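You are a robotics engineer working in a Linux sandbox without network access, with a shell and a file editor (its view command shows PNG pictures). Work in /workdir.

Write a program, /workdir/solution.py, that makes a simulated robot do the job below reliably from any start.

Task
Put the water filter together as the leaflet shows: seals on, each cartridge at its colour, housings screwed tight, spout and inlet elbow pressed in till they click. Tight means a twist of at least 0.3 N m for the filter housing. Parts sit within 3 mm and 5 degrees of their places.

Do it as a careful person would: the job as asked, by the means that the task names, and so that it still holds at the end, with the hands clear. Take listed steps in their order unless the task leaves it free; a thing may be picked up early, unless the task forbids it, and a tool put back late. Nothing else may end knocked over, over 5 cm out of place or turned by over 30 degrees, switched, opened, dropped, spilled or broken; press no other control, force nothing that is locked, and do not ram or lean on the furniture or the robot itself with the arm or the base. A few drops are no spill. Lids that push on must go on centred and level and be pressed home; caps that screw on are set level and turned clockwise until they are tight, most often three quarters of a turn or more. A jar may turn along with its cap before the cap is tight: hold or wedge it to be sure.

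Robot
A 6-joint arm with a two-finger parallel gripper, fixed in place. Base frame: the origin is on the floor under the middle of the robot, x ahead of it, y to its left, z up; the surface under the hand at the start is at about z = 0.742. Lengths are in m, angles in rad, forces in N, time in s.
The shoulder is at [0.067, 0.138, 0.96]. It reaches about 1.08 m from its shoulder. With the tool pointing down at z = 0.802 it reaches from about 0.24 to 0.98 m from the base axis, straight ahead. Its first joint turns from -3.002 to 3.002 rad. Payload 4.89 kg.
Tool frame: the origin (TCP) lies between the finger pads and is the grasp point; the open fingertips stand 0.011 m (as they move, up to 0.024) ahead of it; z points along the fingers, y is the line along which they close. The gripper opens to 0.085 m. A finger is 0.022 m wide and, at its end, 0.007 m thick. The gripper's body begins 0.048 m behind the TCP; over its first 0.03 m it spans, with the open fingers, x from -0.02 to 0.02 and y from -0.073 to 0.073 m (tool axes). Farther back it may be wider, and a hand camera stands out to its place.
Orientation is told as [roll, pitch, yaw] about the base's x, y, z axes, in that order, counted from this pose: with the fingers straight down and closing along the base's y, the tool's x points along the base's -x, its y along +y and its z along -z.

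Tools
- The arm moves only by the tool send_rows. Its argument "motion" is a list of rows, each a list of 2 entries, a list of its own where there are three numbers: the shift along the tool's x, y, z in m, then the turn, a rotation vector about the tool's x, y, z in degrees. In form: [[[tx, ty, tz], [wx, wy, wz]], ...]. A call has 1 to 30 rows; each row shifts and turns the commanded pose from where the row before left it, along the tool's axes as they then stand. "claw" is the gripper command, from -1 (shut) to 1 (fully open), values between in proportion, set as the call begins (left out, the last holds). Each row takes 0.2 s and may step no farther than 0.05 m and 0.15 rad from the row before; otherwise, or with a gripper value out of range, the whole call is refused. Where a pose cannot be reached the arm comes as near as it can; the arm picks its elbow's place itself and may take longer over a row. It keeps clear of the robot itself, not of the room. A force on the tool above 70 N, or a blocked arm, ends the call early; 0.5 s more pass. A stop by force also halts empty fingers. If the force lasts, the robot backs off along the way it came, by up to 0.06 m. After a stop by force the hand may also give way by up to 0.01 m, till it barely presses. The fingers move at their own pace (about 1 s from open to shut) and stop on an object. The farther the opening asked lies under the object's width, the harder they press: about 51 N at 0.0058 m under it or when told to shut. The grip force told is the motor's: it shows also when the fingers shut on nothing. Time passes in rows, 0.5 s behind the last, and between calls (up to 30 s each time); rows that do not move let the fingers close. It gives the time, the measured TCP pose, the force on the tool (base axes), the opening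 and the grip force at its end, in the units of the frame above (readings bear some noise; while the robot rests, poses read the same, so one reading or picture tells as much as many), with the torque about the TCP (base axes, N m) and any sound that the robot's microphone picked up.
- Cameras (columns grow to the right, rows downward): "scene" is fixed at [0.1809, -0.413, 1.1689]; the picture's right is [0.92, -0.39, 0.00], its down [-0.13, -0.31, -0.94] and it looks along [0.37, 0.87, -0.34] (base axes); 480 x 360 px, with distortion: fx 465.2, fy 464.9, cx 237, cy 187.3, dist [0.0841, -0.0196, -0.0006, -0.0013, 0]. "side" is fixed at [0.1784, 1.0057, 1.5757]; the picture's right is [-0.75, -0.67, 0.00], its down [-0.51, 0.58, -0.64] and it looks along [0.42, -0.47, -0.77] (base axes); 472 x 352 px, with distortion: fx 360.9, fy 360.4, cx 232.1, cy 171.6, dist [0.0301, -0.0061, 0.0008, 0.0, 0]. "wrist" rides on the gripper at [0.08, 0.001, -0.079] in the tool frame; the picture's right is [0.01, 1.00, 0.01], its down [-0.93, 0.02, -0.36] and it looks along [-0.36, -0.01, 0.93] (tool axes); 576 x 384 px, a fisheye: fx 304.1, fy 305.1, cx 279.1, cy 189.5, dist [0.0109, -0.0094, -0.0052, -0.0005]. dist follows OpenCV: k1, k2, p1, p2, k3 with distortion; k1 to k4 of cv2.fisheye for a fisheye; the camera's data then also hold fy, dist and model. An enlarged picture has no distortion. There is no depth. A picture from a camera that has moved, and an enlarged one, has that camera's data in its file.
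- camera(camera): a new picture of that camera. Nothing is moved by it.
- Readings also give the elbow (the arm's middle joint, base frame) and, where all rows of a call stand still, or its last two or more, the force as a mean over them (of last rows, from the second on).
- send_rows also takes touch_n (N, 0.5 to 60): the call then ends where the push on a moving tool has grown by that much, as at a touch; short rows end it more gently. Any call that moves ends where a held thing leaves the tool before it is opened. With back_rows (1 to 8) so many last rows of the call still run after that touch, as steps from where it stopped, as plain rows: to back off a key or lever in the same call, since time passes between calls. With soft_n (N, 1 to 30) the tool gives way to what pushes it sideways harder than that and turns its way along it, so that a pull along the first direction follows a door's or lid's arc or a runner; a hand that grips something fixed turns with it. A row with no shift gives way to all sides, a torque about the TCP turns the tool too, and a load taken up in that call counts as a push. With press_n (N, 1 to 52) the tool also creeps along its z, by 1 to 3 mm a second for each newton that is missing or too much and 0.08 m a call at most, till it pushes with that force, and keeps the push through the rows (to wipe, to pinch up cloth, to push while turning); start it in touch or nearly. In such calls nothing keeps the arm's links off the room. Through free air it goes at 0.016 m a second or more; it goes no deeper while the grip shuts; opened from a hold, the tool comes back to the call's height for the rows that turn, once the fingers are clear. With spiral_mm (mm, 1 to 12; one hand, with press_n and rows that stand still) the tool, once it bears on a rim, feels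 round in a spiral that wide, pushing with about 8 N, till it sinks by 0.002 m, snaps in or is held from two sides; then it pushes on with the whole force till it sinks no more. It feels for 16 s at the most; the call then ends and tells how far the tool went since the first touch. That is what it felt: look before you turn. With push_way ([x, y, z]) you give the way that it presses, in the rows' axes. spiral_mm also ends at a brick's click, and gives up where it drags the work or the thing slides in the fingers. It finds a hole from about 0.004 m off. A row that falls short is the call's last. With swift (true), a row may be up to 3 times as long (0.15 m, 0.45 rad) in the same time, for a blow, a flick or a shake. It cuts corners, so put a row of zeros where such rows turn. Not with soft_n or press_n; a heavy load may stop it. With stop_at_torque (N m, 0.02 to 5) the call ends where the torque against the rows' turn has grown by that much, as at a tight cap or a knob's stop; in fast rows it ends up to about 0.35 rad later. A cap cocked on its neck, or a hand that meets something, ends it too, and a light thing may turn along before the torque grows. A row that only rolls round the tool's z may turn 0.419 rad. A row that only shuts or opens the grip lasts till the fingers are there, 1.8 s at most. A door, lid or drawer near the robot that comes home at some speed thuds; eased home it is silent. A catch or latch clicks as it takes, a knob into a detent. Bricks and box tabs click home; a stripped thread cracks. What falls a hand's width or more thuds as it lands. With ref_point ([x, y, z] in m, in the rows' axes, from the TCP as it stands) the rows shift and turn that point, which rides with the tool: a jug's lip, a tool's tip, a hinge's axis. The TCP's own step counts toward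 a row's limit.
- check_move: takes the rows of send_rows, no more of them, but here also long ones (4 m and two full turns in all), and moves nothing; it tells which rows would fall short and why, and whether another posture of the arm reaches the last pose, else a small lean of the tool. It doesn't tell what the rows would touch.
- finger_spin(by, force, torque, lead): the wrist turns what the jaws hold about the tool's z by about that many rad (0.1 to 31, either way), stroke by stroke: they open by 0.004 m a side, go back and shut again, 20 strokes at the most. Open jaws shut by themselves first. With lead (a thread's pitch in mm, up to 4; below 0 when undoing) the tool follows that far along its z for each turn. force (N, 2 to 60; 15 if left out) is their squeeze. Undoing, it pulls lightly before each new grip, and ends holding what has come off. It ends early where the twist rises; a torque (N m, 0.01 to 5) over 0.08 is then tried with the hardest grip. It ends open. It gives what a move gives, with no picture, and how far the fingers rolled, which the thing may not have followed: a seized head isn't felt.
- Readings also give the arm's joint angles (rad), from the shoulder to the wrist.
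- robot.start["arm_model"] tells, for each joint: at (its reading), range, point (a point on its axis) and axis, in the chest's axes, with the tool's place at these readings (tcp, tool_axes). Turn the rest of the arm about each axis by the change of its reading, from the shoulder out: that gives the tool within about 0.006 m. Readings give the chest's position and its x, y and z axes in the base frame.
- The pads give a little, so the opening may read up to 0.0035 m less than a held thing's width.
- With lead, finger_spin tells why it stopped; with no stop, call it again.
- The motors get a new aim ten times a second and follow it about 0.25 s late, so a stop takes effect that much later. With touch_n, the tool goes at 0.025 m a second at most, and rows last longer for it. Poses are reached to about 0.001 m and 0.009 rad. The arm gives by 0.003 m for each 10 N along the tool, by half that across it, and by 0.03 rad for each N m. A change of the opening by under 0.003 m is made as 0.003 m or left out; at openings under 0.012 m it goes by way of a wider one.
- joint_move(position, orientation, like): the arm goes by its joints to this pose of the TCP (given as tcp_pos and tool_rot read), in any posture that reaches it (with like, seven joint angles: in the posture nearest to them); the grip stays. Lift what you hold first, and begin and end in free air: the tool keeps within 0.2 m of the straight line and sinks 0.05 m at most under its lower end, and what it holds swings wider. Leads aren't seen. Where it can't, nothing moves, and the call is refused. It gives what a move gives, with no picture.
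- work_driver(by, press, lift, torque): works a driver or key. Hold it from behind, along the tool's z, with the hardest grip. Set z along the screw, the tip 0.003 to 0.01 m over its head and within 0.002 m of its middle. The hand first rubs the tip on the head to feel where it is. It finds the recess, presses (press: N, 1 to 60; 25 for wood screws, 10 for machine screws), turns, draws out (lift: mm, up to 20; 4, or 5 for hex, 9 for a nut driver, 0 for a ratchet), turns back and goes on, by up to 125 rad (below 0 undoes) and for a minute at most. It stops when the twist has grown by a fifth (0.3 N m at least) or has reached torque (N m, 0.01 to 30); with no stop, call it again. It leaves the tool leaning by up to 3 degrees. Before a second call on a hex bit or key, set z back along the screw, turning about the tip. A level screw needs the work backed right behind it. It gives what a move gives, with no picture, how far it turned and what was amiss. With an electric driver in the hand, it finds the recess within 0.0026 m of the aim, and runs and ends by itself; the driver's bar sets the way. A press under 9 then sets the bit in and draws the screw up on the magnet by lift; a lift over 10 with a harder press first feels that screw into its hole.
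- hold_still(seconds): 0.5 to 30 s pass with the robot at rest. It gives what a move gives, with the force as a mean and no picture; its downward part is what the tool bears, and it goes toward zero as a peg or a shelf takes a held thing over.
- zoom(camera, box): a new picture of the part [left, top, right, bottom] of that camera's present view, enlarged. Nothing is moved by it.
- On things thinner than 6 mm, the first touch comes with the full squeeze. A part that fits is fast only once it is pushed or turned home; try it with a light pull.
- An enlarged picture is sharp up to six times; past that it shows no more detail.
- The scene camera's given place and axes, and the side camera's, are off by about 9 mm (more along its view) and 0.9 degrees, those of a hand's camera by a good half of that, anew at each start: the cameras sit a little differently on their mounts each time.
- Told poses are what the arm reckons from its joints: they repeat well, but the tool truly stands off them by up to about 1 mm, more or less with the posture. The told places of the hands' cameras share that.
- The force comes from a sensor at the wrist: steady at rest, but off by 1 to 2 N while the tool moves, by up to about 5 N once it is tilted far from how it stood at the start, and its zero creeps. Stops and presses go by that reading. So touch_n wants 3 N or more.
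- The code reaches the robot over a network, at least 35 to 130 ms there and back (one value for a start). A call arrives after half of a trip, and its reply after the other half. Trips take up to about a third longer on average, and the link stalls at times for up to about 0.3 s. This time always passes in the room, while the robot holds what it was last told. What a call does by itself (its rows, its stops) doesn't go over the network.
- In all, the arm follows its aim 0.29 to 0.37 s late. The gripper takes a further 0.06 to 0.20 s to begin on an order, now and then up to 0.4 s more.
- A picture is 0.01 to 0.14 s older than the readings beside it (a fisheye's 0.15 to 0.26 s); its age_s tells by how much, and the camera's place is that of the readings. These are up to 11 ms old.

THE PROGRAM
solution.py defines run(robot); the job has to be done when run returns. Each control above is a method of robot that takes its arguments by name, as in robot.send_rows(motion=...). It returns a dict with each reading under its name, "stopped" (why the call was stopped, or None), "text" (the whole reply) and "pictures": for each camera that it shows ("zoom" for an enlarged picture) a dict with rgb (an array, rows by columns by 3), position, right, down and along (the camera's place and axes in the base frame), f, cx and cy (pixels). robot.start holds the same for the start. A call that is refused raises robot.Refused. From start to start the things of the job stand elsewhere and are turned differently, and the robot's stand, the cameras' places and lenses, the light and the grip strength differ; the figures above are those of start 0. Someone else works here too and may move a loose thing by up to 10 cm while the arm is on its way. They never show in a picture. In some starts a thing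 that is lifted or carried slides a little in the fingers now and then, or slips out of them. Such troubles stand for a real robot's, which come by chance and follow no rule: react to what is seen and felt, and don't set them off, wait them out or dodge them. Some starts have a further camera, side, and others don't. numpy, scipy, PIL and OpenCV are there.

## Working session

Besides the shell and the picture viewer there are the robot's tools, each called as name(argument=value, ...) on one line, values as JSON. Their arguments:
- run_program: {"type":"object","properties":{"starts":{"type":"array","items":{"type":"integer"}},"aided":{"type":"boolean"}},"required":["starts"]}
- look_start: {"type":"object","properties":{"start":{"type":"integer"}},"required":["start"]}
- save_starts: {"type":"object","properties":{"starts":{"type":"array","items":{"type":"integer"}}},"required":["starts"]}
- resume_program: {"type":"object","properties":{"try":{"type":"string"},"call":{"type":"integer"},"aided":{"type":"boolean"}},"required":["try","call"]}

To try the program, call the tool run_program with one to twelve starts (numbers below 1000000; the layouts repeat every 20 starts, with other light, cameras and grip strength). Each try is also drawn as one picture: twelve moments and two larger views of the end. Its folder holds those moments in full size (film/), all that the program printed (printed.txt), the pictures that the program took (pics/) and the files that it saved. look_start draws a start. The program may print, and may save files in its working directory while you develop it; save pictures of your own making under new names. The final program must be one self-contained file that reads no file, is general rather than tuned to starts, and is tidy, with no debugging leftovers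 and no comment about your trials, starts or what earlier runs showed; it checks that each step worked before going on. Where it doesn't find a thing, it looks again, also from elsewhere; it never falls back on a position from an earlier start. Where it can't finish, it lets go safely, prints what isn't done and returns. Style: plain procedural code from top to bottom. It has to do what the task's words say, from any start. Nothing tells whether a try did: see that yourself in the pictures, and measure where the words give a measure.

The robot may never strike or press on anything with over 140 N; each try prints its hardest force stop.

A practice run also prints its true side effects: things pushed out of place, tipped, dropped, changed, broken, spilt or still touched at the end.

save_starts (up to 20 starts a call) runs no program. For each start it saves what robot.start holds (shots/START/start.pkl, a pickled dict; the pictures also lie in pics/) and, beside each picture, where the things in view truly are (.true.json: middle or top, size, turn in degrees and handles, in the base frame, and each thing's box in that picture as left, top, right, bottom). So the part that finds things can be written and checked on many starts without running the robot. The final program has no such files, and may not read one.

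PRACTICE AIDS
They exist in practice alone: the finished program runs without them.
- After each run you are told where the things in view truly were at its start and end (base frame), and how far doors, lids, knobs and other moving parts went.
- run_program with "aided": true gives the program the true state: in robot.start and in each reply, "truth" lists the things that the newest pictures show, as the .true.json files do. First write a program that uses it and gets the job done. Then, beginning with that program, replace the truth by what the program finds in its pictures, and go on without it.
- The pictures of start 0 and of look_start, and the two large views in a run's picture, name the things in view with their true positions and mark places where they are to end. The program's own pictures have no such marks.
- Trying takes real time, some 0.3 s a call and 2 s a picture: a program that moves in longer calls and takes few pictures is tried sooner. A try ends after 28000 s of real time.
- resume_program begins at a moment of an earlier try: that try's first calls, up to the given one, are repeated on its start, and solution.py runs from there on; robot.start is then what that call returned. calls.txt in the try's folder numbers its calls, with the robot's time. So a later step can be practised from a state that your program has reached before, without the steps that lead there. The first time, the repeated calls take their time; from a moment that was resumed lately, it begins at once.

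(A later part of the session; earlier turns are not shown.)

```bash
cd /workdir; cat src/10_head.py src/20_arm.py
```

```text
"""Assembles the three-stage water filter: seals, cartridges, housings, inlet elbow, spout."""
from contextlib import suppress
from copy import copy
from itertools import groupby, islice, permutations
from types import SimpleNamespace

import cv2
import numpy as np
from numpy.linalg import inv, norm
from scipy import ndimage
from scipy.spatial import ConvexHull, cKDTree
from scipy.spatial.transform import Rotation

MM = 0.001
DEG = np.pi / 180
FULL_OPENING = 0.085
UP = np.array([0.0, 0.0, 1.0])
FINGERS_DOWN = np.diag([-1.0, 1.0, -1.0, 1.0])


# ---------------------------------------------------------------- poses

def shift(x=0.0, y=0.0, z=0.0):
    pose = np.eye(4)
    pose[:3, 3] = x, y, z
    return pose


def turn(axis, angle):
    i, j = {"x": (1, 2), "y": (2, 0), "z": (0, 1)}[axis]
    pose = np.eye(4)
    pose[i, i] = pose[j, j] = np.cos(angle)
    pose[j, i], pose[i, j] = np.sin(angle), -np.sin(angle)
    return pose


def twist(vector):
    pose = np.eye(4)
    pose[:3, :3] = Rotation.from_rotvec(vector).as_matrix()
    return pose


def rotation_vector(pose):
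    return Rotation.from_matrix(pose[:3, :3]).as_rotvec()


def apply(pose, points):
    return np.asarray(points, float) @ pose[:3, :3].T + pose[:3, 3]


def unit(vectors):
    return vectors / (norm(vectors, axis=-1, keepdims=True) + 1e-12)


def above(pose, height):
    return shift(z=height) @ pose


def heading(vector):
    return np.arctan2(vector[1], vector[0])


def wrapped(angle):
    return (angle + np.pi) % (2 * np.pi) - np.pi


def tilt_of(pose):
    """Angle between a pose's z and the vertical."""
    return np.arccos(np.clip(pose[2, 2], -1, 1))


def between(start, goal, share):
    step = inv(start) @ goal
    return start @ shift(*(share * step[:3, 3])) @ twist(share * rotation_vector(step))


# ---------------------------------------------------------------- shapes of the parts
# Sizes are in mm for a kit of nominal size; the kit's true size is measured on its base.
# A part is a list of cones. Its z runs up from the end that goes onto the base, and the
# elbow's arm and the spout's neck point along its x.

def cone(start, end, radius, end_radius=None, bore=0.0, rims=(0, 1)):
    """Ends are points, or heights on the z axis; rims tells which ends show an edge."""
    ends = [np.array([0, 0, e] if np.isscalar(e) else e, float) for e in (start, end)]
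    return SimpleNamespace(ends=ends, radii=(radius, end_radius or radius), bore=bore, rims=rims,
                           axis=unit(ends[1] - ends[0]), length=norm(ends[1] - ends[0]))


NECK_X = (-85.0, 0.0, 85.0)
PORT_X = {"elbow": -149.9, "spout": 149.9}
LABEL = np.array([[-35.04, -49.45, 0.45], [35.04, -49.45, 0.45], [35.04, -33.25, 0.45], [-35.04, -33.25, 0.45]])
PLATE_HEIGHT = 36.0
NECK_HEIGHT = 16.0
SPIGOT_HEIGHT = 22.0
PORT_HEIGHT = 18.0
STEM_LENGTH = 16.0
COLOURS = ("white", "blue", "black")

STEM = [cone(0, 1.5, 3.9, 5.1, rims=(0,)), cone(1.5, STEM_LENGTH, 5.1, rims=())]
BEND = [(25.9 * (1 - np.cos(a)), 0, 116.4 + 25.9 * np.sin(a)) for a in np.linspace(0, np.pi, 7)]
TUBE = [(0, 0, 58)] + BEND + [(51.8, 0, 104.4)]
SHAPES = {
    "seal": [cone(0, 3.5, 27.5, bore=23.5)],
    "cartridge": [cone(0, 96, 18, bore=6.4)],
    "housing": [cone(0, 18, 27.1), cone(18, 98, 26, rims=()), cone(98, 104.5, 26, 22.4, rims=(1,))],
    "elbow": STEM + [cone(16, 48.3, 8.8), cone(48.3, 50, 8.8, 7, rims=()),
                     cone((0, 0, 40), (21.9, 0, 40), 7.4, rims=(1,)),
                     cone((21.9, 0, 40), (26, 0, 40), 5.9, rims=(1,))],
    "spout": STEM + [cone(16, 52, 11.2), cone(52, 58, 11.2, 5, rims=())]
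    + [cone(a, b, 4.4, rims=(1,) if b == TUBE[-1] else ()) for a, b in zip(TUBE, TUBE[1:])],
    "base": [cone((x, 0, 0), (x, 0, NECK_HEIGHT), 22.5, bore=19.6) for x in NECK_X]
    + [cone((x, 0, 0), (x, 0, SPIGOT_HEIGHT), 6) for x in NECK_X]
    + [cone((x, 0, 0), (x, 0, PORT_HEIGHT), 10.15) for x in PORT_X.values()],
    "holder": [cone(14, 32, 12, bore=5.6)],
}
BOXES = {"base": ((-177, -56, -PLATE_HEIGHT), (177, 56, 0)), "holder": ((-38, -42, 1), (38, 42, 14))}


def spokes(axis, count):
    """Unit vectors spread evenly round an axis."""
    first = unit(np.cross(axis, [0.01, 1.0, 0.02]))
    angles = np.arange(count)[:, None] * 2 * np.pi / count
    return np.cos(angles) * first + np.sin(angles) * np.cross(axis, first)


def lattice(low, high, spacing):
    """Points that fill a box, its corners included."""
    ticks = [np.linspace(a, b, int(np.ceil(abs(b - a) / spacing - 1e-6)) + 1) for a, b in zip(low, high)]
    return np.stack(np.meshgrid(*ticks, indexing="ij"), -1).reshape(-1, len(low))


def skin(kind, spacing=3.5):
    """Points on the surface of a shape."""
    points = []
    if kind in BOXES:
        block = lattice(*BOXES[kind], spacing)
        points.append(block[np.isclose(block[:, None], BOXES[kind]).any((1, 2))])
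    for c in SHAPES[kind]:
        rings = [(t, c.radii[0] + t * (c.radii[1] - c.radii[0]))
                 for t in np.linspace(0, 1, int(c.length / spacing) + 2)]
        rings += [(t, r) for t in c.rims for r in np.arange(c.bore, c.radii[t] - 1, spacing)]
        points += [c.ends[0] + t * c.length * c.axis + r * spokes(c.axis, int(2 * np.pi * r / spacing) + 1)
                   for t, r in rings]
    return np.vstack(points)


SKINS = {kind: skin(kind) for kind in SHAPES}
CORNERS = {kind: points[ConvexHull(points).vertices] for kind, points in SKINS.items()}
MIDDLES = {kind: (points.min(0) + points.max(0)) / 2 for kind, points in SKINS.items()}


def inside(kind, points, margin=0.0, solid=False):
    """Which points lie in a shape that is grown by the margin; solid fills its bores."""
    result = np.zeros(points.shape[:-1], bool)
    if kind in BOXES:
        result |= ((points + margin > BOXES[kind][0]) & (points - margin < BOXES[kind][1])).all(-1)
    for c in SHAPES[kind]:
        along = (points - c.ends[0]) @ c.axis
        off = np.sqrt(np.abs(((points - c.ends[0]) ** 2).sum(-1) - along ** 2))
        result |= ((abs(along - c.length / 2) < c.length / 2 + margin) & (solid | (off > c.bore - margin))
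                   & (off < c.radii[0] + (c.radii[1] - c.radii[0]) * along / c.length + margin))
    return result


def on_part(job, pose, points):
    """Where points of a shape lie when the part has this pose."""
    return apply(pose, np.asarray(points, float) * job.mm)


def middle_of(job, thing):
    return on_part(job, thing.pose, MIDDLES[thing.kind])


def lowest(job, kind, poses):
    """Height of a part's lowest point for each pose."""
    return (poses[..., 2, :3] @ CORNERS[kind].T).min(-1) * job.mm + poses[..., 2, 3]


def new_thing(kind, colour=None):
    """seat is a part's pose in the base's axes, once it is on the base."""
    return SimpleNamespace(kind=kind, colour=colour, pose=None, seat=None, support=0.0, tag=object())


def posed(thing, pose):
    """The same thing, imagined in another pose."""
    guess = copy(thing)
    guess.pose = pose
    return guess


def others(job, *things):
    """All else whose place is known, except what is in the hand."""
    tags = [thing.tag for thing in (job.load, *things) if thing]
    return [other for other in job.things if other.pose is not None and other.tag not in tags]


# ---------------------------------------------------------------- the arm and the room it needs

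def arm_geometry(start):
    """Link lengths and joint ranges, from the robot's own model."""
    model = start["arm_model"]
    used = [0, 1, 3, 4, 5, 6]
    point, axis = np.array(model["point"])[used], np.array(model["axis"])[used]
    limits = np.array(model["range"])[used] + [0.08, -0.08]
    limits[2, 0] = 0.3                      # short of a straight elbow
    limits[4] = 0.4, np.pi - 0.4            # short of a singular wrist
    return SimpleNamespace(
        shoulder=point[0] + start["chest position"], limits=limits,
        upper=norm(np.cross(point[2] - point[1], axis[1])), fore=norm(np.cross(point[3] - point[2], axis[1])),
        offset=(point[4] - point[0]) @ axis[1], wrist=abs((point[5] - point[4]) @ axis[4]),
        hand=(model["tcp"] - point[4]) @ axis[5])


def joints_for(arm, pose):
    """Joint angles for a tool pose, elbow up; None where it is out of reach."""
    centre = pose[:3, 3] - arm.hand * pose[:3, 2] - arm.shoulder
    radius = np.hypot(centre[0], centre[1])
    if radius < 0.27:
        return None
    pan = heading(centre) - np.arcsin(arm.offset / radius)
    m = turn("z", -pan) @ pose @ FINGERS_DOWN
    pitch, lean, roll = np.arctan2(m[0, 2], m[2, 2]), np.arcsin(m[1, 2]), -np.arctan2(m[1, 0], m[1, 1])
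    out = np.sqrt(radius ** 2 - arm.offset ** 2) - arm.wrist * np.cos(pitch)
    up = centre[2] + arm.wrist * np.sin(pitch)
    cosine = (out ** 2 + up ** 2 - arm.upper ** 2 - arm.fore ** 2) / (2 * arm.upper * arm.fore)
    if abs(cosine) > 1:
        return None
    elbow = np.arccos(cosine)
    lift = np.arctan2(out, up) - np.arctan2(arm.fore * np.sin(elbow), arm.upper + arm.fore * cosine)
    joints = np.array([pan, lift, elbow, lift + elbow - pitch, np.pi / 2 + lean, roll])
    return joints if np.all((joints > arm.limits[:, 0]) & (joints < arm.limits[:, 1])) else None


def link_poses(arm, joints):
    """Poses of the elbow, of the forearm's end and of the tool."""
    elbow = shift(*arm.shoulder) @ turn("z", joints[0]) @ turn("y", joints[1]) @ shift(z=arm.upper)
    wrist = elbow @ turn("y", joints[2]) @ shift(z=arm.fore) @ turn("y", -joints[3])
    tool = (wrist @ shift(arm.wrist, arm.offset) @ turn("x", np.pi / 2 - joints[4]) @ turn("z", -joints[5])
            @ FINGERS_DOWN @ shift(z=arm.hand))
    return elbow, wrist, tool


def fingertip(opening):
    """How far the fingertips stand ahead of the TCP."""
    return np.sqrt(0.057 ** 2 - (opening / 2 - 0.0055) ** 2) - 0.0325


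def balls(low, high, margin=0.0):
    """Balls (x, y, z, radius) that fill a box."""
    low, high = np.array(low, float), np.array(high, float)
    radius = (high - low).min() / 2
    centres = lattice(low + radius, high - radius, 1.2 * radius)
    return np.c_[centres, np.full(len(centres), radius + margin)]


def hand_balls(job, opening, load=None, grasp=None):
    """Balls round the hand in the tool's axes, with the thing that it holds by that grasp."""
    y, z = opening / 2 / MM, fingertip(opening) / MM
    finger = np.vstack([balls((-11, y, z - 38), (11, y + 7.5, z)),
                        np.c_[lattice((-10.5, y + 0.5, z - 0.5), (10.5, y + 7, z - 0.5), 7), np.full(8, 0.5)],
                        balls((-8, y + 6.5, z - 43), (8, y + 14.5, z - 5.5)),
                        balls((-14, y - 1, z - 58), (14, y + 33.5, z - 40), 1.5),
                        balls((-19, y / 2 + 28, -78), (19, y / 2 + 52, z - 54), 2),
                        balls((-19, 40, -98), (19, y / 4 + 63, -66), 3)])
    body = np.vstack([balls((-19, -40, -100), (19, 40, -48), 2), balls((-62, -16, -128), (-36, 16, -82), 7),
                      balls((-40, -40, -305), (40, 40, -92), 10),
                      [[*(job.camera[:3, 3] / MM + [4, 0, -10]), 26], [55, 0, -108, 18]]])
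    spheres = np.vstack([finger, finger * [1, -1, 1, 1], body]) * MM
    if load is None:
        return spheres
    points = on_part(job, inv(grasp), SKINS[load.kind][::5])
    return np.vstack([spheres, np.c_[points, np.zeros(len(points))]])


def obstacles(job, *ignored):
    """Points on everything that stands on the table."""
    clouds = [on_part(job, thing.pose, SKINS[thing.kind]) for thing in others(job, *ignored)]
    return cKDTree(np.vstack(clouds + [job.leaflet, job.rack]), balanced_tree=False, compact_nodes=False)


def clearance(job, tree, pose, hand, floor=0.0):
    """Least gap between robot and room at a tool pose, counted up to 2 cm; -1 where out of reach.

    The gap to the table counts as larger by floor, since the table's height is well known.
    """
    joints = joints_for(job.arm, pose)
    if joints is None:
        return -1.0
    elbow, wrist, _ = link_poses(job.arm, joints)
    links = np.vstack([np.linspace(elbow[:3, 3], wrist[:3, 3], 13),
                       apply(wrist, [[0, -0.025, 0], [0, 0.05, 0], [0, 0.1, 0], [-0.025, job.arm.offset, 0],
                                     [0.04, job.arm.offset, 0]])])
    in_hand = apply(pose, hand[:, :3])
    centres, radii = np.vstack([in_hand, links]), np.r_[hand[:, 3], np.full(len(links), 0.05)]
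    to_walls = job.walls[:, 2] - in_hand[:, :2] @ job.walls[:, :2].T - hand[:, 3:]
    gap = min((centres[:, 2] - radii).min() - job.table + floor, to_walls.min(initial=0.02))
    for group in (radii < 0.012, radii >= 0.012):
        if gap > -0.01:
            distance = tree.query(centres[group], distance_upper_bound=radii[group].max() + 0.02)[0]
            gap = min(gap, (distance - radii[group]).min())
    return gap


def line_clearance(job, tree, start, goal, hand, floor=0.0, steps=4):
    gap = 1.0
    for share in np.linspace(1, 0, steps + 1) ** 0.5:
        gap = min(gap, clearance(job, tree, between(start, goal, share), hand, floor))
        if gap < -0.005:
            break
    return gap


# ---------------------------------------------------------------- moving

def note(job, reading):
    job.reading = reading
    job.clicked |= "snap" in reading["text"]
    roll, pitch, yaw = reading["tool_rot"]
    job.tool = shift(*reading["tcp_pos"]) @ turn("z", yaw) @ turn("y", pitch) @ turn("x", roll) @ FINGERS_DOWN
    job.joints = np.delete(reading["joint angles"], 2)
    return reading


def follow(job, poses, opening=None, **options):
    """Takes the tool through the poses, one a row. A stop that was not asked for is a mishap."""
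    if opening is not None:
        options["claw"] = float(np.clip(2 * opening / FULL_OPENING - 1, -1, 1))
    while poses:
        steps = [inv(a) @ b for a, b in zip([job.tool] + poses, poses[:30])]
        rows = [[step[:3, 3].tolist(), (rotation_vector(step) / DEG).tolist()] for step in steps]
        stopped = note(job, job.robot.send_rows(motion=rows, **options))["stopped"]
        if not stopped:
            poses = poses[30:]
        elif "left the tool" in stopped and job.load is None:
            poses = poses[np.argmin([norm(pose - job.tool) for pose in poses[:30]]):]
        elif "left the tool" in stopped or options.keys() <= {"claw"}:
            raise RuntimeError(stopped.split(";")[0])
        else:
            break
    return job.reading


def slide(job, goal, step=0.02, turn_step=0.1, rest=0, **options):
    """Moves the tool along a straight line."""
    way = inv(job.tool) @ goal
    count = int(max(norm(way[:3, 3]) / step, norm(rotation_vector(way)) / turn_step)) + 1
    poses = [between(job.tool, goal, (i + 1) / count) for i in range(count)]
    return follow(job, poses + [goal] * rest, **options)


def settle(job, goal):
    """Moves to a pose along a straight line and takes out what error remains."""
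    for _ in range(3):
        error = inv(job.tool) @ goal
        if norm(error[:3, 3]) < 0.7 * MM and norm(rotation_vector(error)) < 0.012:
            break
        slide(job, goal)


def raised(job, joints, level, reach):
    """Joint angles that bring the tool up to a level over the table, and in to that reach from the shoulder."""
    _, wrist, tool = link_poses(job.arm, joints)
    rise, out = max(job.table + level - tool[2, 3], 0), (tool[:3, 3] - job.arm.shoulder) * (1 - UP)
    result = joints_for(job.arm, shift(*(rise * UP - max(norm(out) - reach, 0) * unit(out))) @ tool)
    if result is None:
        return joints - np.array([0, 1, 0, 1, 0, 0]) * min(rise / norm((wrist[:3, 3] - job.arm.shoulder)[:2]), 0.6)
    return result


def route_through(job, corners):
    """Tool poses, a row's step apart, along straight lines between joint angles."""
    route = [job.tool]
    for a, b in zip(corners, corners[1:]):
        fine = [link_poses(job.arm, q)[2] for q in np.linspace(a, b, int(np.abs(b - a).sum() / 0.012) + 1)]
        for pose in fine[1:]:
            step = inv(route[-1]) @ pose
            if pose is fine[-1] or norm(step[:3, 3]) > 0.032 or np.trace(step) < 2 + 2 * np.cos(0.125):
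                route.append(pose)
    return route[1:]


def travel(job, goal, opening=None):
    """Moves through free air by the joints, arching as high and as far in as the things and the walls demand."""
    last = joints_for(job.arm, goal)
    if last is None:
        raise RuntimeError("a pose is out of reach")
    tree = obstacles(job)
    hand = hand_balls(job, max(opening or 0, job.reading["opening"]), job.load, job.grasp)
    at_ends = min([gap for pose in (job.tool, goal) if (gap := clearance(job, tree, pose, hand)) > -1] + [0.015])
    arches = [(level, np.inf) for level in (0.0, 0.15, 0.21, 0.27, 0.33, 0.4)] + [(0.33, 0.55), (0.33, 0.38)]
    routes = []
    for level, reach in arches[2 * (norm(goal[:2, 3] - job.tool[:2, 3]) > 0.15):]:
        first, second = (raised(job, joints, level, np.inf) for joints in (job.joints, last))
        inner = [raised(job, joints, 0, reach) for joints in (first, second)]
        route = route_through(job, [job.joints, first, *inner, second, last]) + [goal]
        routes.append((min(gap for pose in route if (gap := clearance(job, tree, pose, hand)) > -1), route))
        if routes[-1][0] >= at_ends - 0.001:
            break
    gap, route = max(routes, key=lambda entry: entry[0])
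    if gap < min(at_ends, 0) - 0.004:
        raise RuntimeError("there is no free way for the arm")
    follow(job, route, opening)


def set_fingers(job, opening):
    return follow(job, [job.tool] * 3, opening)["opening"]


def pause(job, seconds=0.5):
    return note(job, job.robot.hold_still(seconds=seconds))
```

```bash
cd /workdir; cat src/50_grasp.py; cat dev/lib.py
```

```text
# ---------------------------------------------------------------- choosing grasps

# Height above its seat (mm) at which a part is clear of the base, and at which the hand lets it go.
ENTRY = {"seal": 24, "cartridge": 22, "housing": 92, "elbow": 16, "spout": 16}
RELEASE = {"seal": 18.5, "cartridge": 5, "housing": 8, "elbow": 3.5, "spout": 3.5}


def grasps_across(job, pose, centre, closing, width, reach, tilts, cost=0.0, spare=12.0):
    """Grasps that close along an axis through a point of a part (its own axes, mm).

    The hand leans about that axis by each of the tilts, with its camera on either side. The pads'
    lowest corner comes reach below the point. Each grasp's pose is the tool's in the part's axes.
    """
    across = pose[:3, :3] @ unit(np.array(closing, float))
    if abs(across[2]) > 0.72:
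        return []
    width, reach = width * job.mm, reach * job.mm
    grasps = []
    for side in (across, -across):
        upright = shift(*on_part(job, pose, centre))
        x = unit(np.cross(side, [0, 0, -1]))
        upright[:3, :3] = np.c_[x, side, np.cross(x, side)]
        for tilt in np.array(tilts) * DEG:
            along = 5.5 * MM * np.sin(2 * tilt) if reach < 12 * MM else 0.0
            depth = (reach - (11 * MM - abs(along)) * abs(np.sin(tilt))) / np.cos(tilt)
            tool = upright @ turn("y", tilt) @ shift(along, 0, depth - fingertip(width))
            grasps.append(SimpleNamespace(pose=inv(pose) @ tool, width=width, cost=cost,
                                          opening=min(width + spare * MM, FULL_OPENING)))
    return grasps


def grasps_of(job, thing):
    """The ways to take hold of a part as it lies or stands."""
    standing = abs(thing.pose[2, 2]) > 0.8
    ways = spokes(UP, 24)[:12] if standing else [np.cross(thing.pose[2, :3], UP)]
    tilts = (0, 15, -15, 30, -30, 45, -45) if standing else (0, 10, -10, *range(20, 61, 5), *range(-60, -19, 5))
    holds = {
        "seal": [(25.8 * way + 2 * UP, way, 6.5, 2, tilts, cost, 6.5) for way in spokes(UP, 12)
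                 for tilts, cost in (((0,), 0), ((10, -10, 20, -20), 2))],
        "cartridge": [(height * UP, way, 35.5, 14, tilts, cost) for way in ways for height, cost in ((82, 0), (62, 0.6))],
        "housing": [(height * UP, way, 53.5, 16, tilts, cost) for way in ways
                    for height, cost in (((90, 0),) if standing else ((76, 0), (60, 0.6)))],
        "elbow": [((8.6, 0, 39), (1, 0, 0), 34.8, 7.3, tilts), (41 * UP, (0, 1, 0), 17.6, 7.3, tilts, 0.2),
                  (25 * UP, UP, 50, 6.5, tilts, 1.2)] + [(22 * UP, way, 17.6, 6.5, tilts, 1.0) for way in ways],
        "spout": [(124 * UP, (0, 1, 0), 8.6, 12, tilts)]
        + [(height * UP, way, width, reach, tilts, cost) for way in ways for height, width, reach, cost
           in ((44, 22.4, 8, 0), (44, 22.4, 5, 0.3), (76, 8.6, 6, 0.6), (76, 8.6, 3.5, 1), (92, 8.6, 6, 1), (92, 8.6, 3.5, 1.4))],
    }[thing.kind]
    grasps = [grasp for hold in holds for grasp in grasps_across(job, thing.pose, *hold)]
    if thing.kind != "seal":
        grasps += [SimpleNamespace(pose=grasp.pose, width=grasp.width, cost=grasp.cost + 0.5, opening=grasp.width + 0.007)
                   for grasp in grasps]
    own = cKDTree(SKINS[thing.kind] * job.mm)
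    hands = {opening: hand_balls(job, opening) for opening in {grasp.opening for grasp in grasps}}
    return [grasp for grasp in grasps
            if np.all(own.query(apply(grasp.pose, hands[grasp.opening][:, :3]))[0] > hands[grasp.opening][:, 3])]


def awkwardness(job, tree, pose, grasp, lift):
    """What it costs to come to a part in this pose, shut the fingers and lift it, or the reverse; inf if it can't be done."""
    tool = pose @ grasp.pose
    gap = line_clearance(job, tree, above(tool, lift), tool, hand_balls(job, grasp.width), 0.006, 3)
    if gap > -0.002:
        gap = min(gap, line_clearance(job, tree, tool @ shift(z=-0.05), tool, hand_balls(job, grasp.opening), 0.006))
    if gap <= -0.002:
        return np.inf
    return 2 * tilt_of(tool @ FINGERS_DOWN) ** 2 + 2 * max(1 - gap / 0.008, 0) ** 2


def turning_plan(job, tree, fitting, seat):
    """How to turn a fitting in its port until it points the right way; the housings may make that take several grasps.

    For each angle (degrees) by which it may point amiss: the cost, the first grasp, and the angle that this one leaves.
    """
    leans = (0, 15, -15, 25, -25)
    holds, limits = {
        "elbow": ([((5, 0, 42), (0, 1, 0), 17.6, 6, leans, 0, 10), ((8.6, 0, 40), (1, 0, 0), 34.8, 6, leans, 0.2, 9)], (180, -180)),
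        "spout": ([(124 * UP, (0, 1, 0), 8.6, 11, (0,), 0, 16)], (180, -40)),
    }[fitting.kind]
    goal = job.base.pose @ seat
    grasps = [grasp for hold in holds for grasp in grasps_across(job, goal, *hold)]
    hands = [hand_balls(job, grasp.opening) for grasp in grasps]
    plan = {}
    for limit in limits:
        ends = {}
        for angle in np.sign(limit) * np.arange(0, abs(limit) + 1, 10):
            ends = {i: ends.get(i, angle) for i, grasp in enumerate(grasps)
                    if clearance(job, tree, goal @ turn("z", angle * DEG) @ grasp.pose, hands[i]) > 0.002}
            options = [((end and plan[end][0] + 0.5) + grasps[i].cost + 0.3 * tilt_of(grasps[i].pose @ FINGERS_DOWN), grasps[i], end)
                       for i, end in ends.items() if end == 0 or end in plan]
            if options:
                plan[angle] = min(options, key=lambda option: option[0])
    return plan


def goals_for(job, tree, thing, seat):
    """The poses in which a part may be let go over its seat, with their costs. A fitting may be turned afterwards."""
    goal = above(job.base.pose @ seat, RELEASE[thing.kind] * job.mm)
    if thing.kind not in PORT_X:
        return [(0.0, goal @ turn("z", angle * DEG)) for angle in range(0, 360, 15)]
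    plan = turning_plan(job, tree, thing, seat)
    return [(plan[angle][0] + 0.2 * abs(angle * DEG), goal @ turn("z", angle * DEG)) for angle in plan]


def best_move(job, tree, thing, goals):
    """The cheapest way to take a part to one of the goals, as (cost, grasp, goal); the cost is inf if there is none."""
    best, lift = (np.inf, None, None), (ENTRY[thing.kind] + 20) * job.mm
    pairs = [(grasp.cost + 0.3 * job.random.random() * job.mishaps, grasp) for grasp in grasps_of(job, thing)]
    pairs = [(cost + goal_cost + 0.03 * norm(rotation_vector(inv(thing.pose) @ goal)), grasp, goal)
             for cost, grasp in pairs for goal_cost, goal in goals]
    leans = [2 * sum(tilt_of(pose @ grasp.pose @ FINGERS_DOWN) ** 2 for pose in (thing.pose, goal))
             + 0.3 * ((goal @ grasp.pose)[2, 0] > 0.3) for _, grasp, goal in pairs]
    taking = {}
    for lean, (cost, grasp, goal) in sorted(zip(leans, pairs), key=lambda entry: entry[0] + entry[1][0]):
        if cost + lean > min(best[0], 8):
            break
        if id(grasp) not in taking:
            taking[id(grasp)] = awkwardness(job, tree, thing.pose, grasp, 0.04)
        cost += taking[id(grasp)] + 0.3 * ((goal @ grasp.pose)[2, 0] > 0.3)
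        if cost < best[0]:
            best = min(best, (cost + awkwardness(job, tree, goal, grasp, lift), grasp, goal), key=lambda move: move[0])
    return best


def move_to_seat(job, thing, seat):
    tree = obstacles(job, thing)
    return best_move(job, tree, thing, goals_for(job, tree, thing, seat))


def free_spots(job, tree, thing):
    """Open places on the table, the roomiest and nearest first."""
    spots = GROUND[::8, ::8][within(job.table_edges, GROUND[::8, ::8], 0.1)]
    spots = spots[abs(norm(spots - job.arm.shoulder[:2], axis=1) - 0.57) < 0.17]
    room = np.minimum(cKDTree(tree.data[::7, :2]).query(spots)[0], 0.16)
    order = np.argsort(0.05 * norm(spots - thing.pose[:2, 3], axis=1) - room)
    return spots[order][room[order] > 0.7 * SIGHT[thing.kind]]


def laid_at(job, kind, pose, spot):
    """A part's pose, shifted so that it rests on a spot of the table."""
    return shift(*(spot - on_part(job, pose, MIDDLES[kind])[:2]), job.table - lowest(job, kind, pose)) @ pose


def move_aside(job, thing, seat=None):
    """A move that lays a part on an open place, turned so that it can go from there to the seat, if one is given."""
    tree = obstacles(job, thing)
    rests = [turn("x", np.pi / 2), turn("x", -np.pi / 2)] * (thing.kind != "seal")
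    if thing.kind not in PORT_X or abs(thing.pose[2, 2]) < 0.7:
        rests.append(settled(job, thing))
    seats = [] if seat is None else goals_for(job, tree, thing, seat)
    for spot in free_spots(job, tree, thing)[:30:10]:
        goals = []
        for rest in rests:
            roll = -np.arctan(rest[2, 0] / rest[2, 1]) if thing.kind in PORT_X else 0      # it falls on its side
            for pose in (turn("z", angle * DEG) @ rest for angle in range(0, 360, 30)):
                fallen = posed(thing, laid_at(job, thing.kind, pose @ turn("z", roll), spot))
                onward = min(best_move(job, tree, fallen, seats)[0], 9)
                goals.append((onward + abs(roll), laid_at(job, thing.kind, pose, spot)))
        least = min(cost for cost, _ in goals)
        move = best_move(job, tree, thing, [(cost - least, pose) for cost, pose in goals])
        if move[0] < np.inf:
            return move
    raise RuntimeError(f"the hand cannot get at the {name_of(thing)}")


import glob,sys,pickle,time
sys.path.insert(0,'dev')
from util import *
exec(compile(''.join(open(f).read() for f in sorted(glob.glob('src/*.py'))),'/tmp/all.py','exec'))
open('/tmp/all.py','w').write(''.join(open(f).read() for f in sorted(glob.glob('src/*.py'))))
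def blank(st):
    job=SimpleNamespace(arm=arm_geometry(st),mm=MM,table=.742,things=[],rack=np.zeros((1,3)),walls=np.zeros((0,3)),load=None,clicked=False,mishaps=0,hold=None,grasp=None,bracket=np.eye(4),table_tint=None,overview=[],leaflet=np.zeros((1,3)),random=np.random.default_rng(0))
    note(job,st); job.camera=inv(job.tool)@camera_pose(st['pictures']['wrist']); job.lens=view_from(job,st['pictures']['wrist']); return job
def dataset(s):
    D=pickle.load(open(glob.glob(f'runs/0[12][09]_start{s}/data.pkl')[-1],'rb')); job=blank(D['start'])
    def mk(raw): note(job,{'text':'',**raw[1]}); return view_from(job,raw[0])
    D['mk']=mk; return job,D
def calibrated(s):
    job,D=dataset(s); V=[D['mk'](r) for r in D['survey']]; f=f'/tmp/cal{s}.pkl'
    B=[t for t in D['truth'] if t['name']=='filter base'][0]
    base=posed(new_thing('base'),shift(*B['centre'][:2],.778)@turn('z',B['yaw']*DEG)); job.things=[base]; job.base=base
    if not os.path.exists(f):
        C=[D['mk'](r) for r in D['base']]
        for W,reach in ((V,12),(C,8),(C,1)): base.pose,sup=fit(job,base,W,(30,30,30,0,0,.2),reach=reach,calibrate=True)
        pickle.dump((base.pose,job.mm,job.bracket),open(f,'wb'))
    base.pose,job.mm,job.bracket=pickle.load(open(f,'rb')); job.table=base.pose[2,3]-36*job.mm; job.overview=V
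    T=np.vstack([v.tint[::3,::3].reshape(-1,3) for v in V]); job.white=np.median(T[T[:,2]>np.percentile(T[:,2],97)],0)
    return job,D,V
def drawn(job,v,g,z=1,pad=25,col=(255,0,255)):
    u=project(job,v,on_part(job,g.pose,outline(g.kind,apply(inv(g.pose),eye_of(job,v)[:3,3])/job.mm,g.pose[2,:3])[:,:3]))
    im=cv2.resize(v.rgb.astype(np.uint8),None,fx=z,fy=z); dots(im,u*z+(z-1)/2,col,.8)
    u=project(job,v,on_part(job,g.pose,CORNERS[g.kind])); h=int((np.ptp(u,axis=0).max()+2*pad)*z); return cv2.getRectSubPix(im,(h,h),tuple((u.min(0)+u.max(0))*z/2))
def replay(run,n=None):
    """job state saved at or before call n of a run, and a function view(n)"""
    d=glob.glob(f'runs/{run}*')[0]; F=sorted(glob.glob(d+'/state_*.pkl')); f=[f for f in F if n is None or int(f.split('_')[-2])<=n][-1]
    job=SimpleNamespace(**pickle.load(open(f,'rb'))); job.file=f; R={r[0]:r for r in pickle.load(open(d+'/views.pkl','rb'))}; job.overview=[]
    def view(k):
        _,pic,rd,tr=R[k]; j=copy(job); note(j,{'text':'',**rd}); v=view_from(j,{**pic,'rgb':cv2.imdecode(pic['rgb'],1)}); v.truth=tr; v.n=k; return v
    job.lens=view(min(R)); view.all=sorted(R); view.after=lambda n,c:[view(k) for k in view.all if k>n and view.all.index(k)<[i for i,q in enumerate(view.all) if q>n][0]+c]
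    return job,view
def fresh(run):
    """job as at the start of a run, with the first tour's views"""
    job,view=replay(run); n=int(open(glob.glob(f'runs/{run}*')[0]+'/log.txt').readline().split()[1][1:])
    job.mm,job.table,job.bracket,job.table_tint,job.load=MM,.742,np.eye(4),None,None; job.leaflet=job.rack=np.zeros((1,3)); job.random=np.random.default_rng(0)
    for t in job.things: t.pose=t.seat=None
    R=pickle.load(open(glob.glob(f'runs/{run}*')[0]+'/views.pkl','rb'))[0]; view_from(job,{**R[1],'rgb':cv2.imdecode(R[1]['rgb'],1)})
    job.overview=[view(k) for k in view.all if 0<k<=n]; map_walls(job,job.overview); view.n=n
    return job,view
def marked(job,v,g):
    """outline points: green where an edge was met, magenta where not"""
    m=showing(job,v,g); e,_=seen_outline(job,g,v); u=project(job,v,on_part(job,g.pose,e[:,:3])); im=v.rgb.astype(np.uint8).copy(); dots(im,u[sampled(m,u)>.99],(255,0,255),1)
    k=match_edges(job,g,v,m,.7,0)
    if k:
        u=project(job,v,on_part(job,g.pose,k.points)); ok=abs(((u-k.seen)*k.normal).sum(1))/k.per_mm<max(.6,1/k.per_mm); dots(im,u[ok],(0,255,0),1)
    return im
def seat_of(job,kind,i=0):
    x,h,a={'seal':(NECK_X[i],.5,0),'cartridge':(NECK_X[i],0,0),'housing':(NECK_X[i],5,0),'elbow':(PORT_X['elbow'],2,180),'spout':(PORT_X['spout'],2,-90)}[kind]
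    return shift(x*job.mm,0,h*job.mm)@turn('z',a*DEG)
def tell(th,m):
    return 'inf' if m[1] is None else '%.1f(w%.0f h%.0f lean %.0f>%.0f)'%(m[0],m[1].width*1e3,1e3*apply(m[1].pose,[0,0,.015])[2],*(tilt_of(p@m[1].pose@FINGERS_DOWN)/DEG for p in (th.pose,m[2])))
def plan(job,th,seat):
    t=time.time(); m=move_to_seat(job,th,seat); s=tell(th,m)
    if m[0]>6:
        try:
            a=move_aside(job,th,seat); s+=' aside '+tell(th,a); p=a[2]
            if th.kind in PORT_X: p=laid_at(job,th.kind,p@turn('z',-np.arctan(p[2,0]/p[2,1])),middle_of(job,posed(th,p))[:2])
            s+=' then '+tell(posed(th,p),move_to_seat(job,posed(th,p),seat))
        except RuntimeError: s+=' STUCK'
    return s+' %.0fs'%(time.time()-t)
```

```bash
cd /workdir; for s in 126 129 130; do echo "#### $s"; awk '/== elbow/{f=1} f' runs/024_start$s/log.txt | cut -c1-190; done
```

```text
#### 126
1048 c561 == elbow real 2194
1059 c570 measure elbow True 0.90 (695.1 434.9 753.7) t90 moved 0.3 err[-0.   0.7  0.1]
1059 c571 take elbow w 33 cost 0.0 tilt 55 awk 3.4
1084 c582   taken dz -0.2 open 33.1
1090 c585   base moved False 0.68 77 [ 0.6  0.  -0. ]
1091 c587   in hand [-0.3  1.5  2.9] [-1.3 -1.3  0.6] 0.78 err[0.7 0.7 2.3] lean 35
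1159 c648 MISHAP the elbow does not find its seat ['bring', 'set_on_base', 'feel_for_seat'] (602.6 145.2 835.3) t146 0.0331 [2.0, -0.7, 1.8]
1186 c661   base 0.95 moved 0.1 0.1deg err[-0.3  0.1  0.2]
1211 c679 measure elbow True 0.87 (562.6 -67.9 740.5) t90 moved 15.3 err[ 0.3  0.6 -0.2]
1211 c680 take elbow w 33 cost 0.0 tilt 40 awk 1.2
1235 c690   taken dz -0.8 open 32.9
1241 c693   base moved False 0.71 161 [0. 0. 0.]
1243 c695   in hand [ 0.2  0.1 -0.5] [-0.1  0.7  0.2] 0.93 err[ 0.3 -1.6 -0.3] lean 50
1312 c758 MISHAP the elbow does not find its seat ['bring', 'set_on_base', 'feel_for_seat'] (602.6 179.5 828.2) t129 0.0329 [0.2, -2.7, -1.1]
#### 129
1126 c580 == elbow real 2852
1138 c589 measure elbow True 0.91 (920.8 -423.6 765.0) t90 moved 0.3 err[-1.2  0.1 -0.7]
1138 c590 aside elbow
1138 c590 take elbow w 53 cost 1.2 tilt 20 awk 0.8
1174 c599   taken dz 0.1 open 53.1
1198 c612 measure elbow True 0.95 (789.2 -61.2 750.8) t90 moved 0.6 err[-1.   0.2  0.2]
1198 c612 take elbow w 37 cost 0.0 tilt 45 awk 1.4
1213 c619   taken dz -0.5 open 37.2
1221 c622   base moved False 0.77 75 [ 1.  -0.3 -0. ]
1222 c624   in hand [-0.2  0.4 -0.6] [-0.2  0.4  0.1] 0.94 err[-0.1 -0.2 -0.1] lean 45
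1294 c690 MISHAP the elbow does not find its seat ['bring', 'set_on_base', 'feel_for_seat'] (377.9 -226.6 848.9) t135 0.0367 [2.2, 0.0, -0.4]
1321 c703   base 0.96 moved 0.2 -0.0deg err[-1.1  0.5  0. ]
1352 c721 measure elbow True 0.90 (363.0 -466.4 751.2) t90 moved 11.7 err[-0.8  0.6  0.4]
1352 c722 take elbow w 37 cost 0.0 tilt 40 awk 1.1
1376 c732   taken dz 0.3 open 37.2
1382 c735   base moved False 0.90 98 [ 0.7 -0.2 -0. ]
1383 c737   in hand [-0.2 -0.   0.8] [ 0.  0. -0.] 0.99 err[-0.4 -0.6  0.9] lean 50
1443 c791 MISHAP the elbow does not find its seat ['bring', 'set_on_base', 'feel_for_seat'] (374.6 -258.8 847.6) t130 0.0372 [0.7, -0.3, 1.1]
1470 c804   base 0.98 moved 0.4 0.0deg err[-0.7  0.3 -0. ]
1499 c822 measure elbow True 0.93 (356.4 -493.3 750.6) t90 moved 24.7 err[-0.7  0.3 -0.3]
1499 c823 take elbow w 37 cost 0.0 tilt 35 awk 1.1
1524 c836   taken dz -0.8 open 37.2
1532 c839   base moved False 0.62 72 [ 0.7 -0.4 -0. ]
1533 c841   in hand [-0.5 -0.   1.2] [ 0.1 -1.1 -0.2] 0.87 err[-0.2  1.1  0.2] lean 55
1603 c905 MISHAP the elbow does not find its seat ['bring', 'set_on_base', 'feel_for_seat'] (382.3 -223.2 847.6) t126 0.0372 [1.4, 0.7, -0.3]
#### 130
1014 c553 == elbow real 1984
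1026 c562 measure elbow True 0.92 (607.5 473.9 758.5) t90 moved 0.3 
1026 c563 take elbow w 32 cost 0.0 tilt 35 awk 1.0
1042 c572   taken dz -0.5 open 32.4
1050 c575   base moved False 0.55 82 [ 0.1  0.7 -0. ]
1051 c577   in hand [ 0.  -0.   0.9] [ 0.1  0.1 -0.3] 0.88 err[-0.8 -0.1  0.8] lean 55
1119 c641 MISHAP the elbow does not find its seat ['bring', 'set_on_base', 'feel_for_seat'] (414.6 39.0 844.4) t125 0.0324 [-1.3, -1.7, 2.2]
1146 c654   base 0.97 moved 0.2 -0.1deg 
1176 c672 measure elbow True 0.92 (482.1 -129.2 758.1) t90 moved 16.0 err[ 0.6 -0.5 -0.6]
1176 c673 take elbow w 32 cost 0.0 tilt 25 awk 0.7
1195 c683   taken dz -1.1 open 32.4
1201 c686   base moved False 0.85 55 [-0.9  0.  -0. ]
1203 c688   in hand [-4.   0.7  3.5] [-0.3 -0.1 -0.3] 0.87 err[-0.5 -0.3  1.2] lean 65
1208 c692   seated (0.5 -1.2 8.6) t0 [0.6, 1.6, 0.5]
1218 c700   seated (0.1 -0.1 1.4) t0 [-0.8, -0.1, 1.6]
1218 c700   turn 7.2 0.79
1230 c706   seated (-0.0 0.0 0.0) t0 [-0.2, 0.3, 0.0]
1241 c714   seated (0.2 -0.0 1.1) t0 [-0.8, -0.6, 1.5]
1241 c714   turn -1.2 0.73
1248 c718    ! ['heard: snap'] 
1255 c720   push 52 proud -0.2
1261 c726   seated (0.0 0.0 0.1) t0 [-0.7, -0.2, 2.1]
1261 c726   turn -1.6 0.83
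1261 c726 == spout real 2224
1274 c735 measure spout True 0.85 (528.8 110.6 762.2) t93 moved 0.7 err[-0.2 -0.4 -0.8]
1274 c736 take spout w 21 cost 0.0 tilt 45 awk 1.2
1291 c744   taken dz -0.9 open 20.3
1299 c747   base moved False 0.91 135 [-1.  -0.6 -0. ]
1300 c749   in hand [0. 0. 0.] [ 0. -0.  0.] 0.65  lean 48
1368 c812 MISHAP the spout does not find its seat ['bring', 'set_on_base', 'feel_for_seat'] (358.0 352.6 850.9) t132 0.0203 [1.6, 1.5, -1.2]
```

```bash
cd /workdir; ls runs/024_start129 | head -30; grep -n "" runs/024_start129/calls.txt | sed -n '622,645p' | cut -c1-420
```

```text
calls.txt
film
film.png
log.txt
pics
printed.txt
solution.py
state_0050_measure.pkl
state_0050_survey.pkl
state_0056_measure.pkl
state_0065_measure.pkl
state_0074_install.pkl
state_0074_measure.pkl
state_0081_take.pkl
state_0096_hand.pkl
state_0118_install.pkl
state_0118_measure.pkl
state_0125_take.pkl
state_0138_hand.pkl
state_0159_install.pkl
state_0159_measure.pkl
state_0166_measure.pkl
state_0175_aside.pkl
state_0175_take.pkl
state_0188_measure.pkl
state_0197_measure.pkl
state_0203_take.pkl
state_0216_hand.pkl
state_0236_install.pkl
state_0236_measure.pkl
622:622 1220.7 s camera
623:623 1221.8 s hold_still
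624:624 1221.9 s zoom
625:625 1223.0 s send_rows
626:626 1223.9 s send_rows
627:627 1224.9 s send_rows
628:628 1226.7 s send_rows
629:629 1227.6 s send_rows
630:630 1228.5 s send_rows
631:631 1230.0 s send_rows
632:632 1231.0 s send_rows
633:633 1231.9 s send_rows
634:634 1232.8 s send_rows
635:635 1234.3 s send_rows
636:636 1235.2 s send_rows
637:637 1236.2 s send_rows
638:638 1237.1 s send_rows
639:639 1238.5 s send_rows
640:640 1239.5 s send_rows
641:641 1240.4 s send_rows
642:642 1241.3 s send_rows
643:643 1242.2 s send_rows
644:644 1244.0 s send_rows
645:645 1244.9 s send_rows
```

```bash
cd /workdir; for d in runs/022_* runs/023_* runs/024_*; do echo "# $d"; awk '/== elbow/{f=1} f' $d/log.txt | grep -A2 "in hand" | grep -v "^--" | cut -c1-200; done | head -120
```

```text
# runs/022_start120
# runs/022_start121
# runs/022_start122
# runs/022_start123
# runs/022_start124
# runs/022_start125
# runs/023_start120
# runs/023_start121
1161 c594   in hand [-0.3  0.  -0.7] [-0.   0.5  0. ] 0.96 err[ 0.2 -0.3  0.2] lean 45
1161 c595   base moved False 0.63 90 [ 0.3 -0.8 -0. ]
1166 c597   seated (0.4 -0.4 1.7) t0 [0.2, 0.9, -0.5]
1271 c658   in hand [0. 0. 0.] [ 0. -0. -0.] 0.00 err[ 0.  -2.2 -2.6] lean 0
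1271 c659   base moved False 0.73 75 [-0.3 -1.1 -0. ]
1274 c662    ! ['the tool went since the first touch: [0.0004, -0.0001, -0.0166]', 'heard: snap'] stopped in row 8: it sank and bears again, or is held from two sides
# runs/023_start122
1045 c545   in hand [0.3 0.4 0.3] [-0.2 -0.6 -0. ] 0.95 err[ 1.  -0.5 -0.3] lean 61
1054 c552 measure base True 0.69 (626.7 -8.2 778.0) t0 moved 0.4 err[ 0.7 -0.2  0. ]
1054 c552   base moved True 0.28 169 [ 5.090e+01 -1.581e+02 -1.000e-01]
1066 c555   in hand [ 0.  -0.1  0.2] [ 0.1 -0.5 -0.2] 0.93 err[ 0.4  0.  -0.4] lean 60
1073 c559   seated (0.1 0.1 0.9) t0 [1.3, 1.9, -0.1]
1084 c567   seated (0.0 -0.1 1.2) t0 [1.4, 0.5, -0.6]
1172 c617   in hand [0.4 0.2 0.6] [-0.1  0.4  0.1] 0.80 err[-0.8  1.3 -0.6] lean 66
1172 c618   base moved False 0.62 95 [ 1.  -1.8 -0.1]
1177 c620   seated (-0.0 -0.4 1.3) t0 [0.4, 0.5, -0.3]
# runs/023_start123
# runs/023_start124
1291 c663   in hand [-1.3 -0.5  0.6] [ 0.4 -0.2 -0. ] 0.95 err[-0.3 -0.7  0.6] lean 50
1291 c664   base moved False 0.55 95 [-0.  -0.9 -0. ]
1296 c666   seated (0.3 -0.2 1.8) t0 [-0.4, -1.5, -0.2]
# runs/023_start125
# runs/024_start126
1091 c587   in hand [-0.3  1.5  2.9] [-1.3 -1.3  0.6] 0.78 err[0.7 0.7 2.3] lean 35
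1159 c648 MISHAP the elbow does not find its seat ['bring', 'set_on_base', 'feel_for_seat'] (602.6 145.2 835.3) t146 0.0331 [2.0, -0.7, 1.8]
1186 c661   base 0.95 moved 0.1 0.1deg err[-0.3  0.1  0.2]
1243 c695   in hand [ 0.2  0.1 -0.5] [-0.1  0.7  0.2] 0.93 err[ 0.3 -1.6 -0.3] lean 50
1312 c758 MISHAP the elbow does not find its seat ['bring', 'set_on_base', 'feel_for_seat'] (602.6 179.5 828.2) t129 0.0329 [0.2, -2.7, -1.1]
# runs/024_start127
# runs/024_start128
1191 c670   in hand [ 0.3 -0.1 -0.1] [0.1 0.4 0.1] 0.92 err[ 0.2 -0.4  0.8] lean 50
1198 c676   seated (0.1 -0.3 8.6) t0 [0.3, -0.1, 0.5]
1207 c684   seated (-0.1 0.1 1.1) t0 [0.3, -0.5, 0.8]
1304 c741   in hand [ 1.1 -0.2  0.8] [ 0.3  0.5 -0.5] 0.68 err[ 0.5 -0.5 -0.9] lean 49
1310 c745   seated (-0.2 0.7 3.8) t0 [-1.9, -1.3, -2.7]
1319 c753   seated (0.1 -0.0 0.9) t1 [0.3, -0.4, 0.3]
# runs/024_start129
1222 c624   in hand [-0.2  0.4 -0.6] [-0.2  0.4  0.1] 0.94 err[-0.1 -0.2 -0.1] lean 45
1294 c690 MISHAP the elbow does not find its seat ['bring', 'set_on_base', 'feel_for_seat'] (377.9 -226.6 848.9) t135 0.0367 [2.2, 0.0, -0.4]
1321 c703   base 0.96 moved 0.2 -0.0deg err[-1.1  0.5  0. ]
1383 c737   in hand [-0.2 -0.   0.8] [ 0.  0. -0.] 0.99 err[-0.4 -0.6  0.9] lean 50
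1443 c791 MISHAP the elbow does not find its seat ['bring', 'set_on_base', 'feel_for_seat'] (374.6 -258.8 847.6) t130 0.0372 [0.7, -0.3, 1.1]
1470 c804   base 0.98 moved 0.4 0.0deg err[-0.7  0.3 -0. ]
1533 c841   in hand [-0.5 -0.   1.2] [ 0.1 -1.1 -0.2] 0.87 err[-0.2  1.1  0.2] lean 55
1603 c905 MISHAP the elbow does not find its seat ['bring', 'set_on_base', 'feel_for_seat'] (382.3 -223.2 847.6) t126 0.0372 [1.4, 0.7, -0.3]
# runs/024_start130
1051 c577   in hand [ 0.  -0.   0.9] [ 0.1  0.1 -0.3] 0.88 err[-0.8 -0.1  0.8] lean 55
1119 c641 MISHAP the elbow does not find its seat ['bring', 'set_on_base', 'feel_for_seat'] (414.6 39.0 844.4) t125 0.0324 [-1.3, -1.7, 2.2]
1146 c654   base 0.97 moved 0.2 -0.1deg 
1203 c688   in hand [-4.   0.7  3.5] [-0.3 -0.1 -0.3] 0.87 err[-0.5 -0.3  1.2] lean 65
1208 c692   seated (0.5 -1.2 8.6) t0 [0.6, 1.6, 0.5]
1218 c700   seated (0.1 -0.1 1.4) t0 [-0.8, -0.1, 1.6]
1300 c749   in hand [0. 0. 0.] [ 0. -0.  0.] 0.65  lean 48
1368 c812 MISHAP the spout does not find its seat ['bring', 'set_on_base', 'feel_for_seat'] (358.0 352.6 850.9) t132 0.0203 [1.6, 1.5, -1.2]
# runs/024_start131
 988 c558   in hand [-0.3 -0.2 -0.1] [ 0.2  0.2 -0.1] 0.96 err[ 0.5  0.4 -0.6] lean 45
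 996 c564   seated (-0.1 -0.3 5.8) t0 [-0.6, -0.5, 0.6]
1006 c572   seated (-0.1 -0.0 0.8) t0 [-1.4, 0.9, 1.2]
# runs/024_start132
# runs/024_start133
1020 c551   in hand [-0.6 -0.3  0.5] [ 0.3 -1.2 -0.4] 0.96 err[-0.3  0.6 -0.6] lean 70
1093 c616 MISHAP the elbow does not find its seat ['bring', 'set_on_base', 'feel_for_seat'] (666.9 460.4 842.9) t111 0.0353 [0.6, -1.3, 2.8]
1113 c627   base 0.93 moved 0.4 -0.1deg err[-0.4 -0.4  0.2]
1212 c687   in hand [-0.2  0.5 -0. ] [-0.3  0.4  0.2] 0.83 err[ 0.1 -0.5  0. ] lean 45
1220 c693   seated (0.1 0.1 3.8) t0 [0.2, -0.8, 1.6]
1232 c701   seated (-0.1 -0.0 1.3) t0 [-0.6, 1.7, 0.3]
1324 c754   in hand [0. 0. 0.] [ 0. -0.  0.] 0.44 err[ 0.8 -0.8  0. ] lean 63
1331 c758   seated (0.4 0.1 2.5) t1 [-0.3, 4.2, 0.9]
1342 c766   seated (0.1 -0.0 -0.5) t1 [-0.7, 1.4, 0.3]
# runs/024_start134
1059 c575   in hand [-0.1  0.2  0. ] [-0.   0.3 -0.2] 0.94 err[-0.4 -0.3  0.3] lean 36
1065 c579   seated (-0.2 -0.2 4.2) t0 [0.9, 0.1, 2.0]
1076 c587   seated (-0.1 0.0 1.2) t0 [0.2, 1.7, 2.0]
1177 c641   in hand [-0.3 -0.2  7.6] [ 0.2 -7.6 -0.5] 0.70 err[ 1.2  0.2 -0.5] lean 45
1183 c645   seated (-0.2 -0.2 9.9) t0 [0.3, 0.3, -0.6]
1194 c653 MISHAP the spout does not stand in its port ['click_in', 'measure_turn'] (568.9 -68.1 1000.3) t151 0.034 [0.8, -3.0, -2.2]
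1523 c790   in hand [-0.6 -0.9  0.1] [ 0.7  0.1 -1.6] 0.60 err[-30.  -12.4  -0.7] lean 58
1595 c851 MISHAP the spout does not find its seat ['bring', 'set_on_base', 'feel_for_seat'] (584.0 -195.4 844.0) t122 0.0213 [0.4, -4.4, -4.3]
1622 c864   base 0.97 moved 0.3 -0.1deg err[ 0.1  0.  -0.1]
1687 c896   in hand [-5.3  0.3  3. ] [-0.5 -8.   0.6] 0.60 err[ 0.4 -0.5 -1.1] lean 44
1750 c950   seated (0.8 -5.1 9.1) t0 [0.7, 0.0, -0.3]
1760 c958   seated (-0.1 0.0 -1.8) t0 [1.1, -2.3, -2.5]
# runs/024_start135
 987 c552   in hand [-1.  -0.   0.2] [ 0.1 -0.3 -0.1] 0.95 err[ 0.  -0.1 -0.6] lean 60
1052 c614 MISHAP the elbow does not find its seat ['bring', 'set_on_base', 'feel_for_seat'] (714.6 47.3 840.1) t120 0.0352 [0.1, 4.1, 2.1]
1071 c625   base 0.95 moved 0.0 0.0deg err[-0.2  0.7  0.1]
1179 c687   in hand [-0.6 -0.   0.9] [ 0.  -0.9 -0.1] 0.96 err[ 1.   0.4 -0. ] lean 65
1254 c756 MISHAP the elbow does not find its seat ['bring', 'set_on_base', 'feel_for_seat'] (714.5 46.3 839.4) t116 0.0352 [-0.2, 4.4, 3.1]
1273 c767   base 0.95 moved 0.4 -0.0deg err[0.  1.  0.1]
1387 c828   in hand [-0.3 -0.   0.1] [ 0.   0.1 -0. ] 0.95 err[ 0.3 -0.4  0.5] lean 60
1455 c893 MISHAP the elbow does not find its seat ['bring', 'set_on_base', 'feel_for_seat'] (727.5 82.9 840.4) t120 0.0352 [0.1, -3.3, 2.1]
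```

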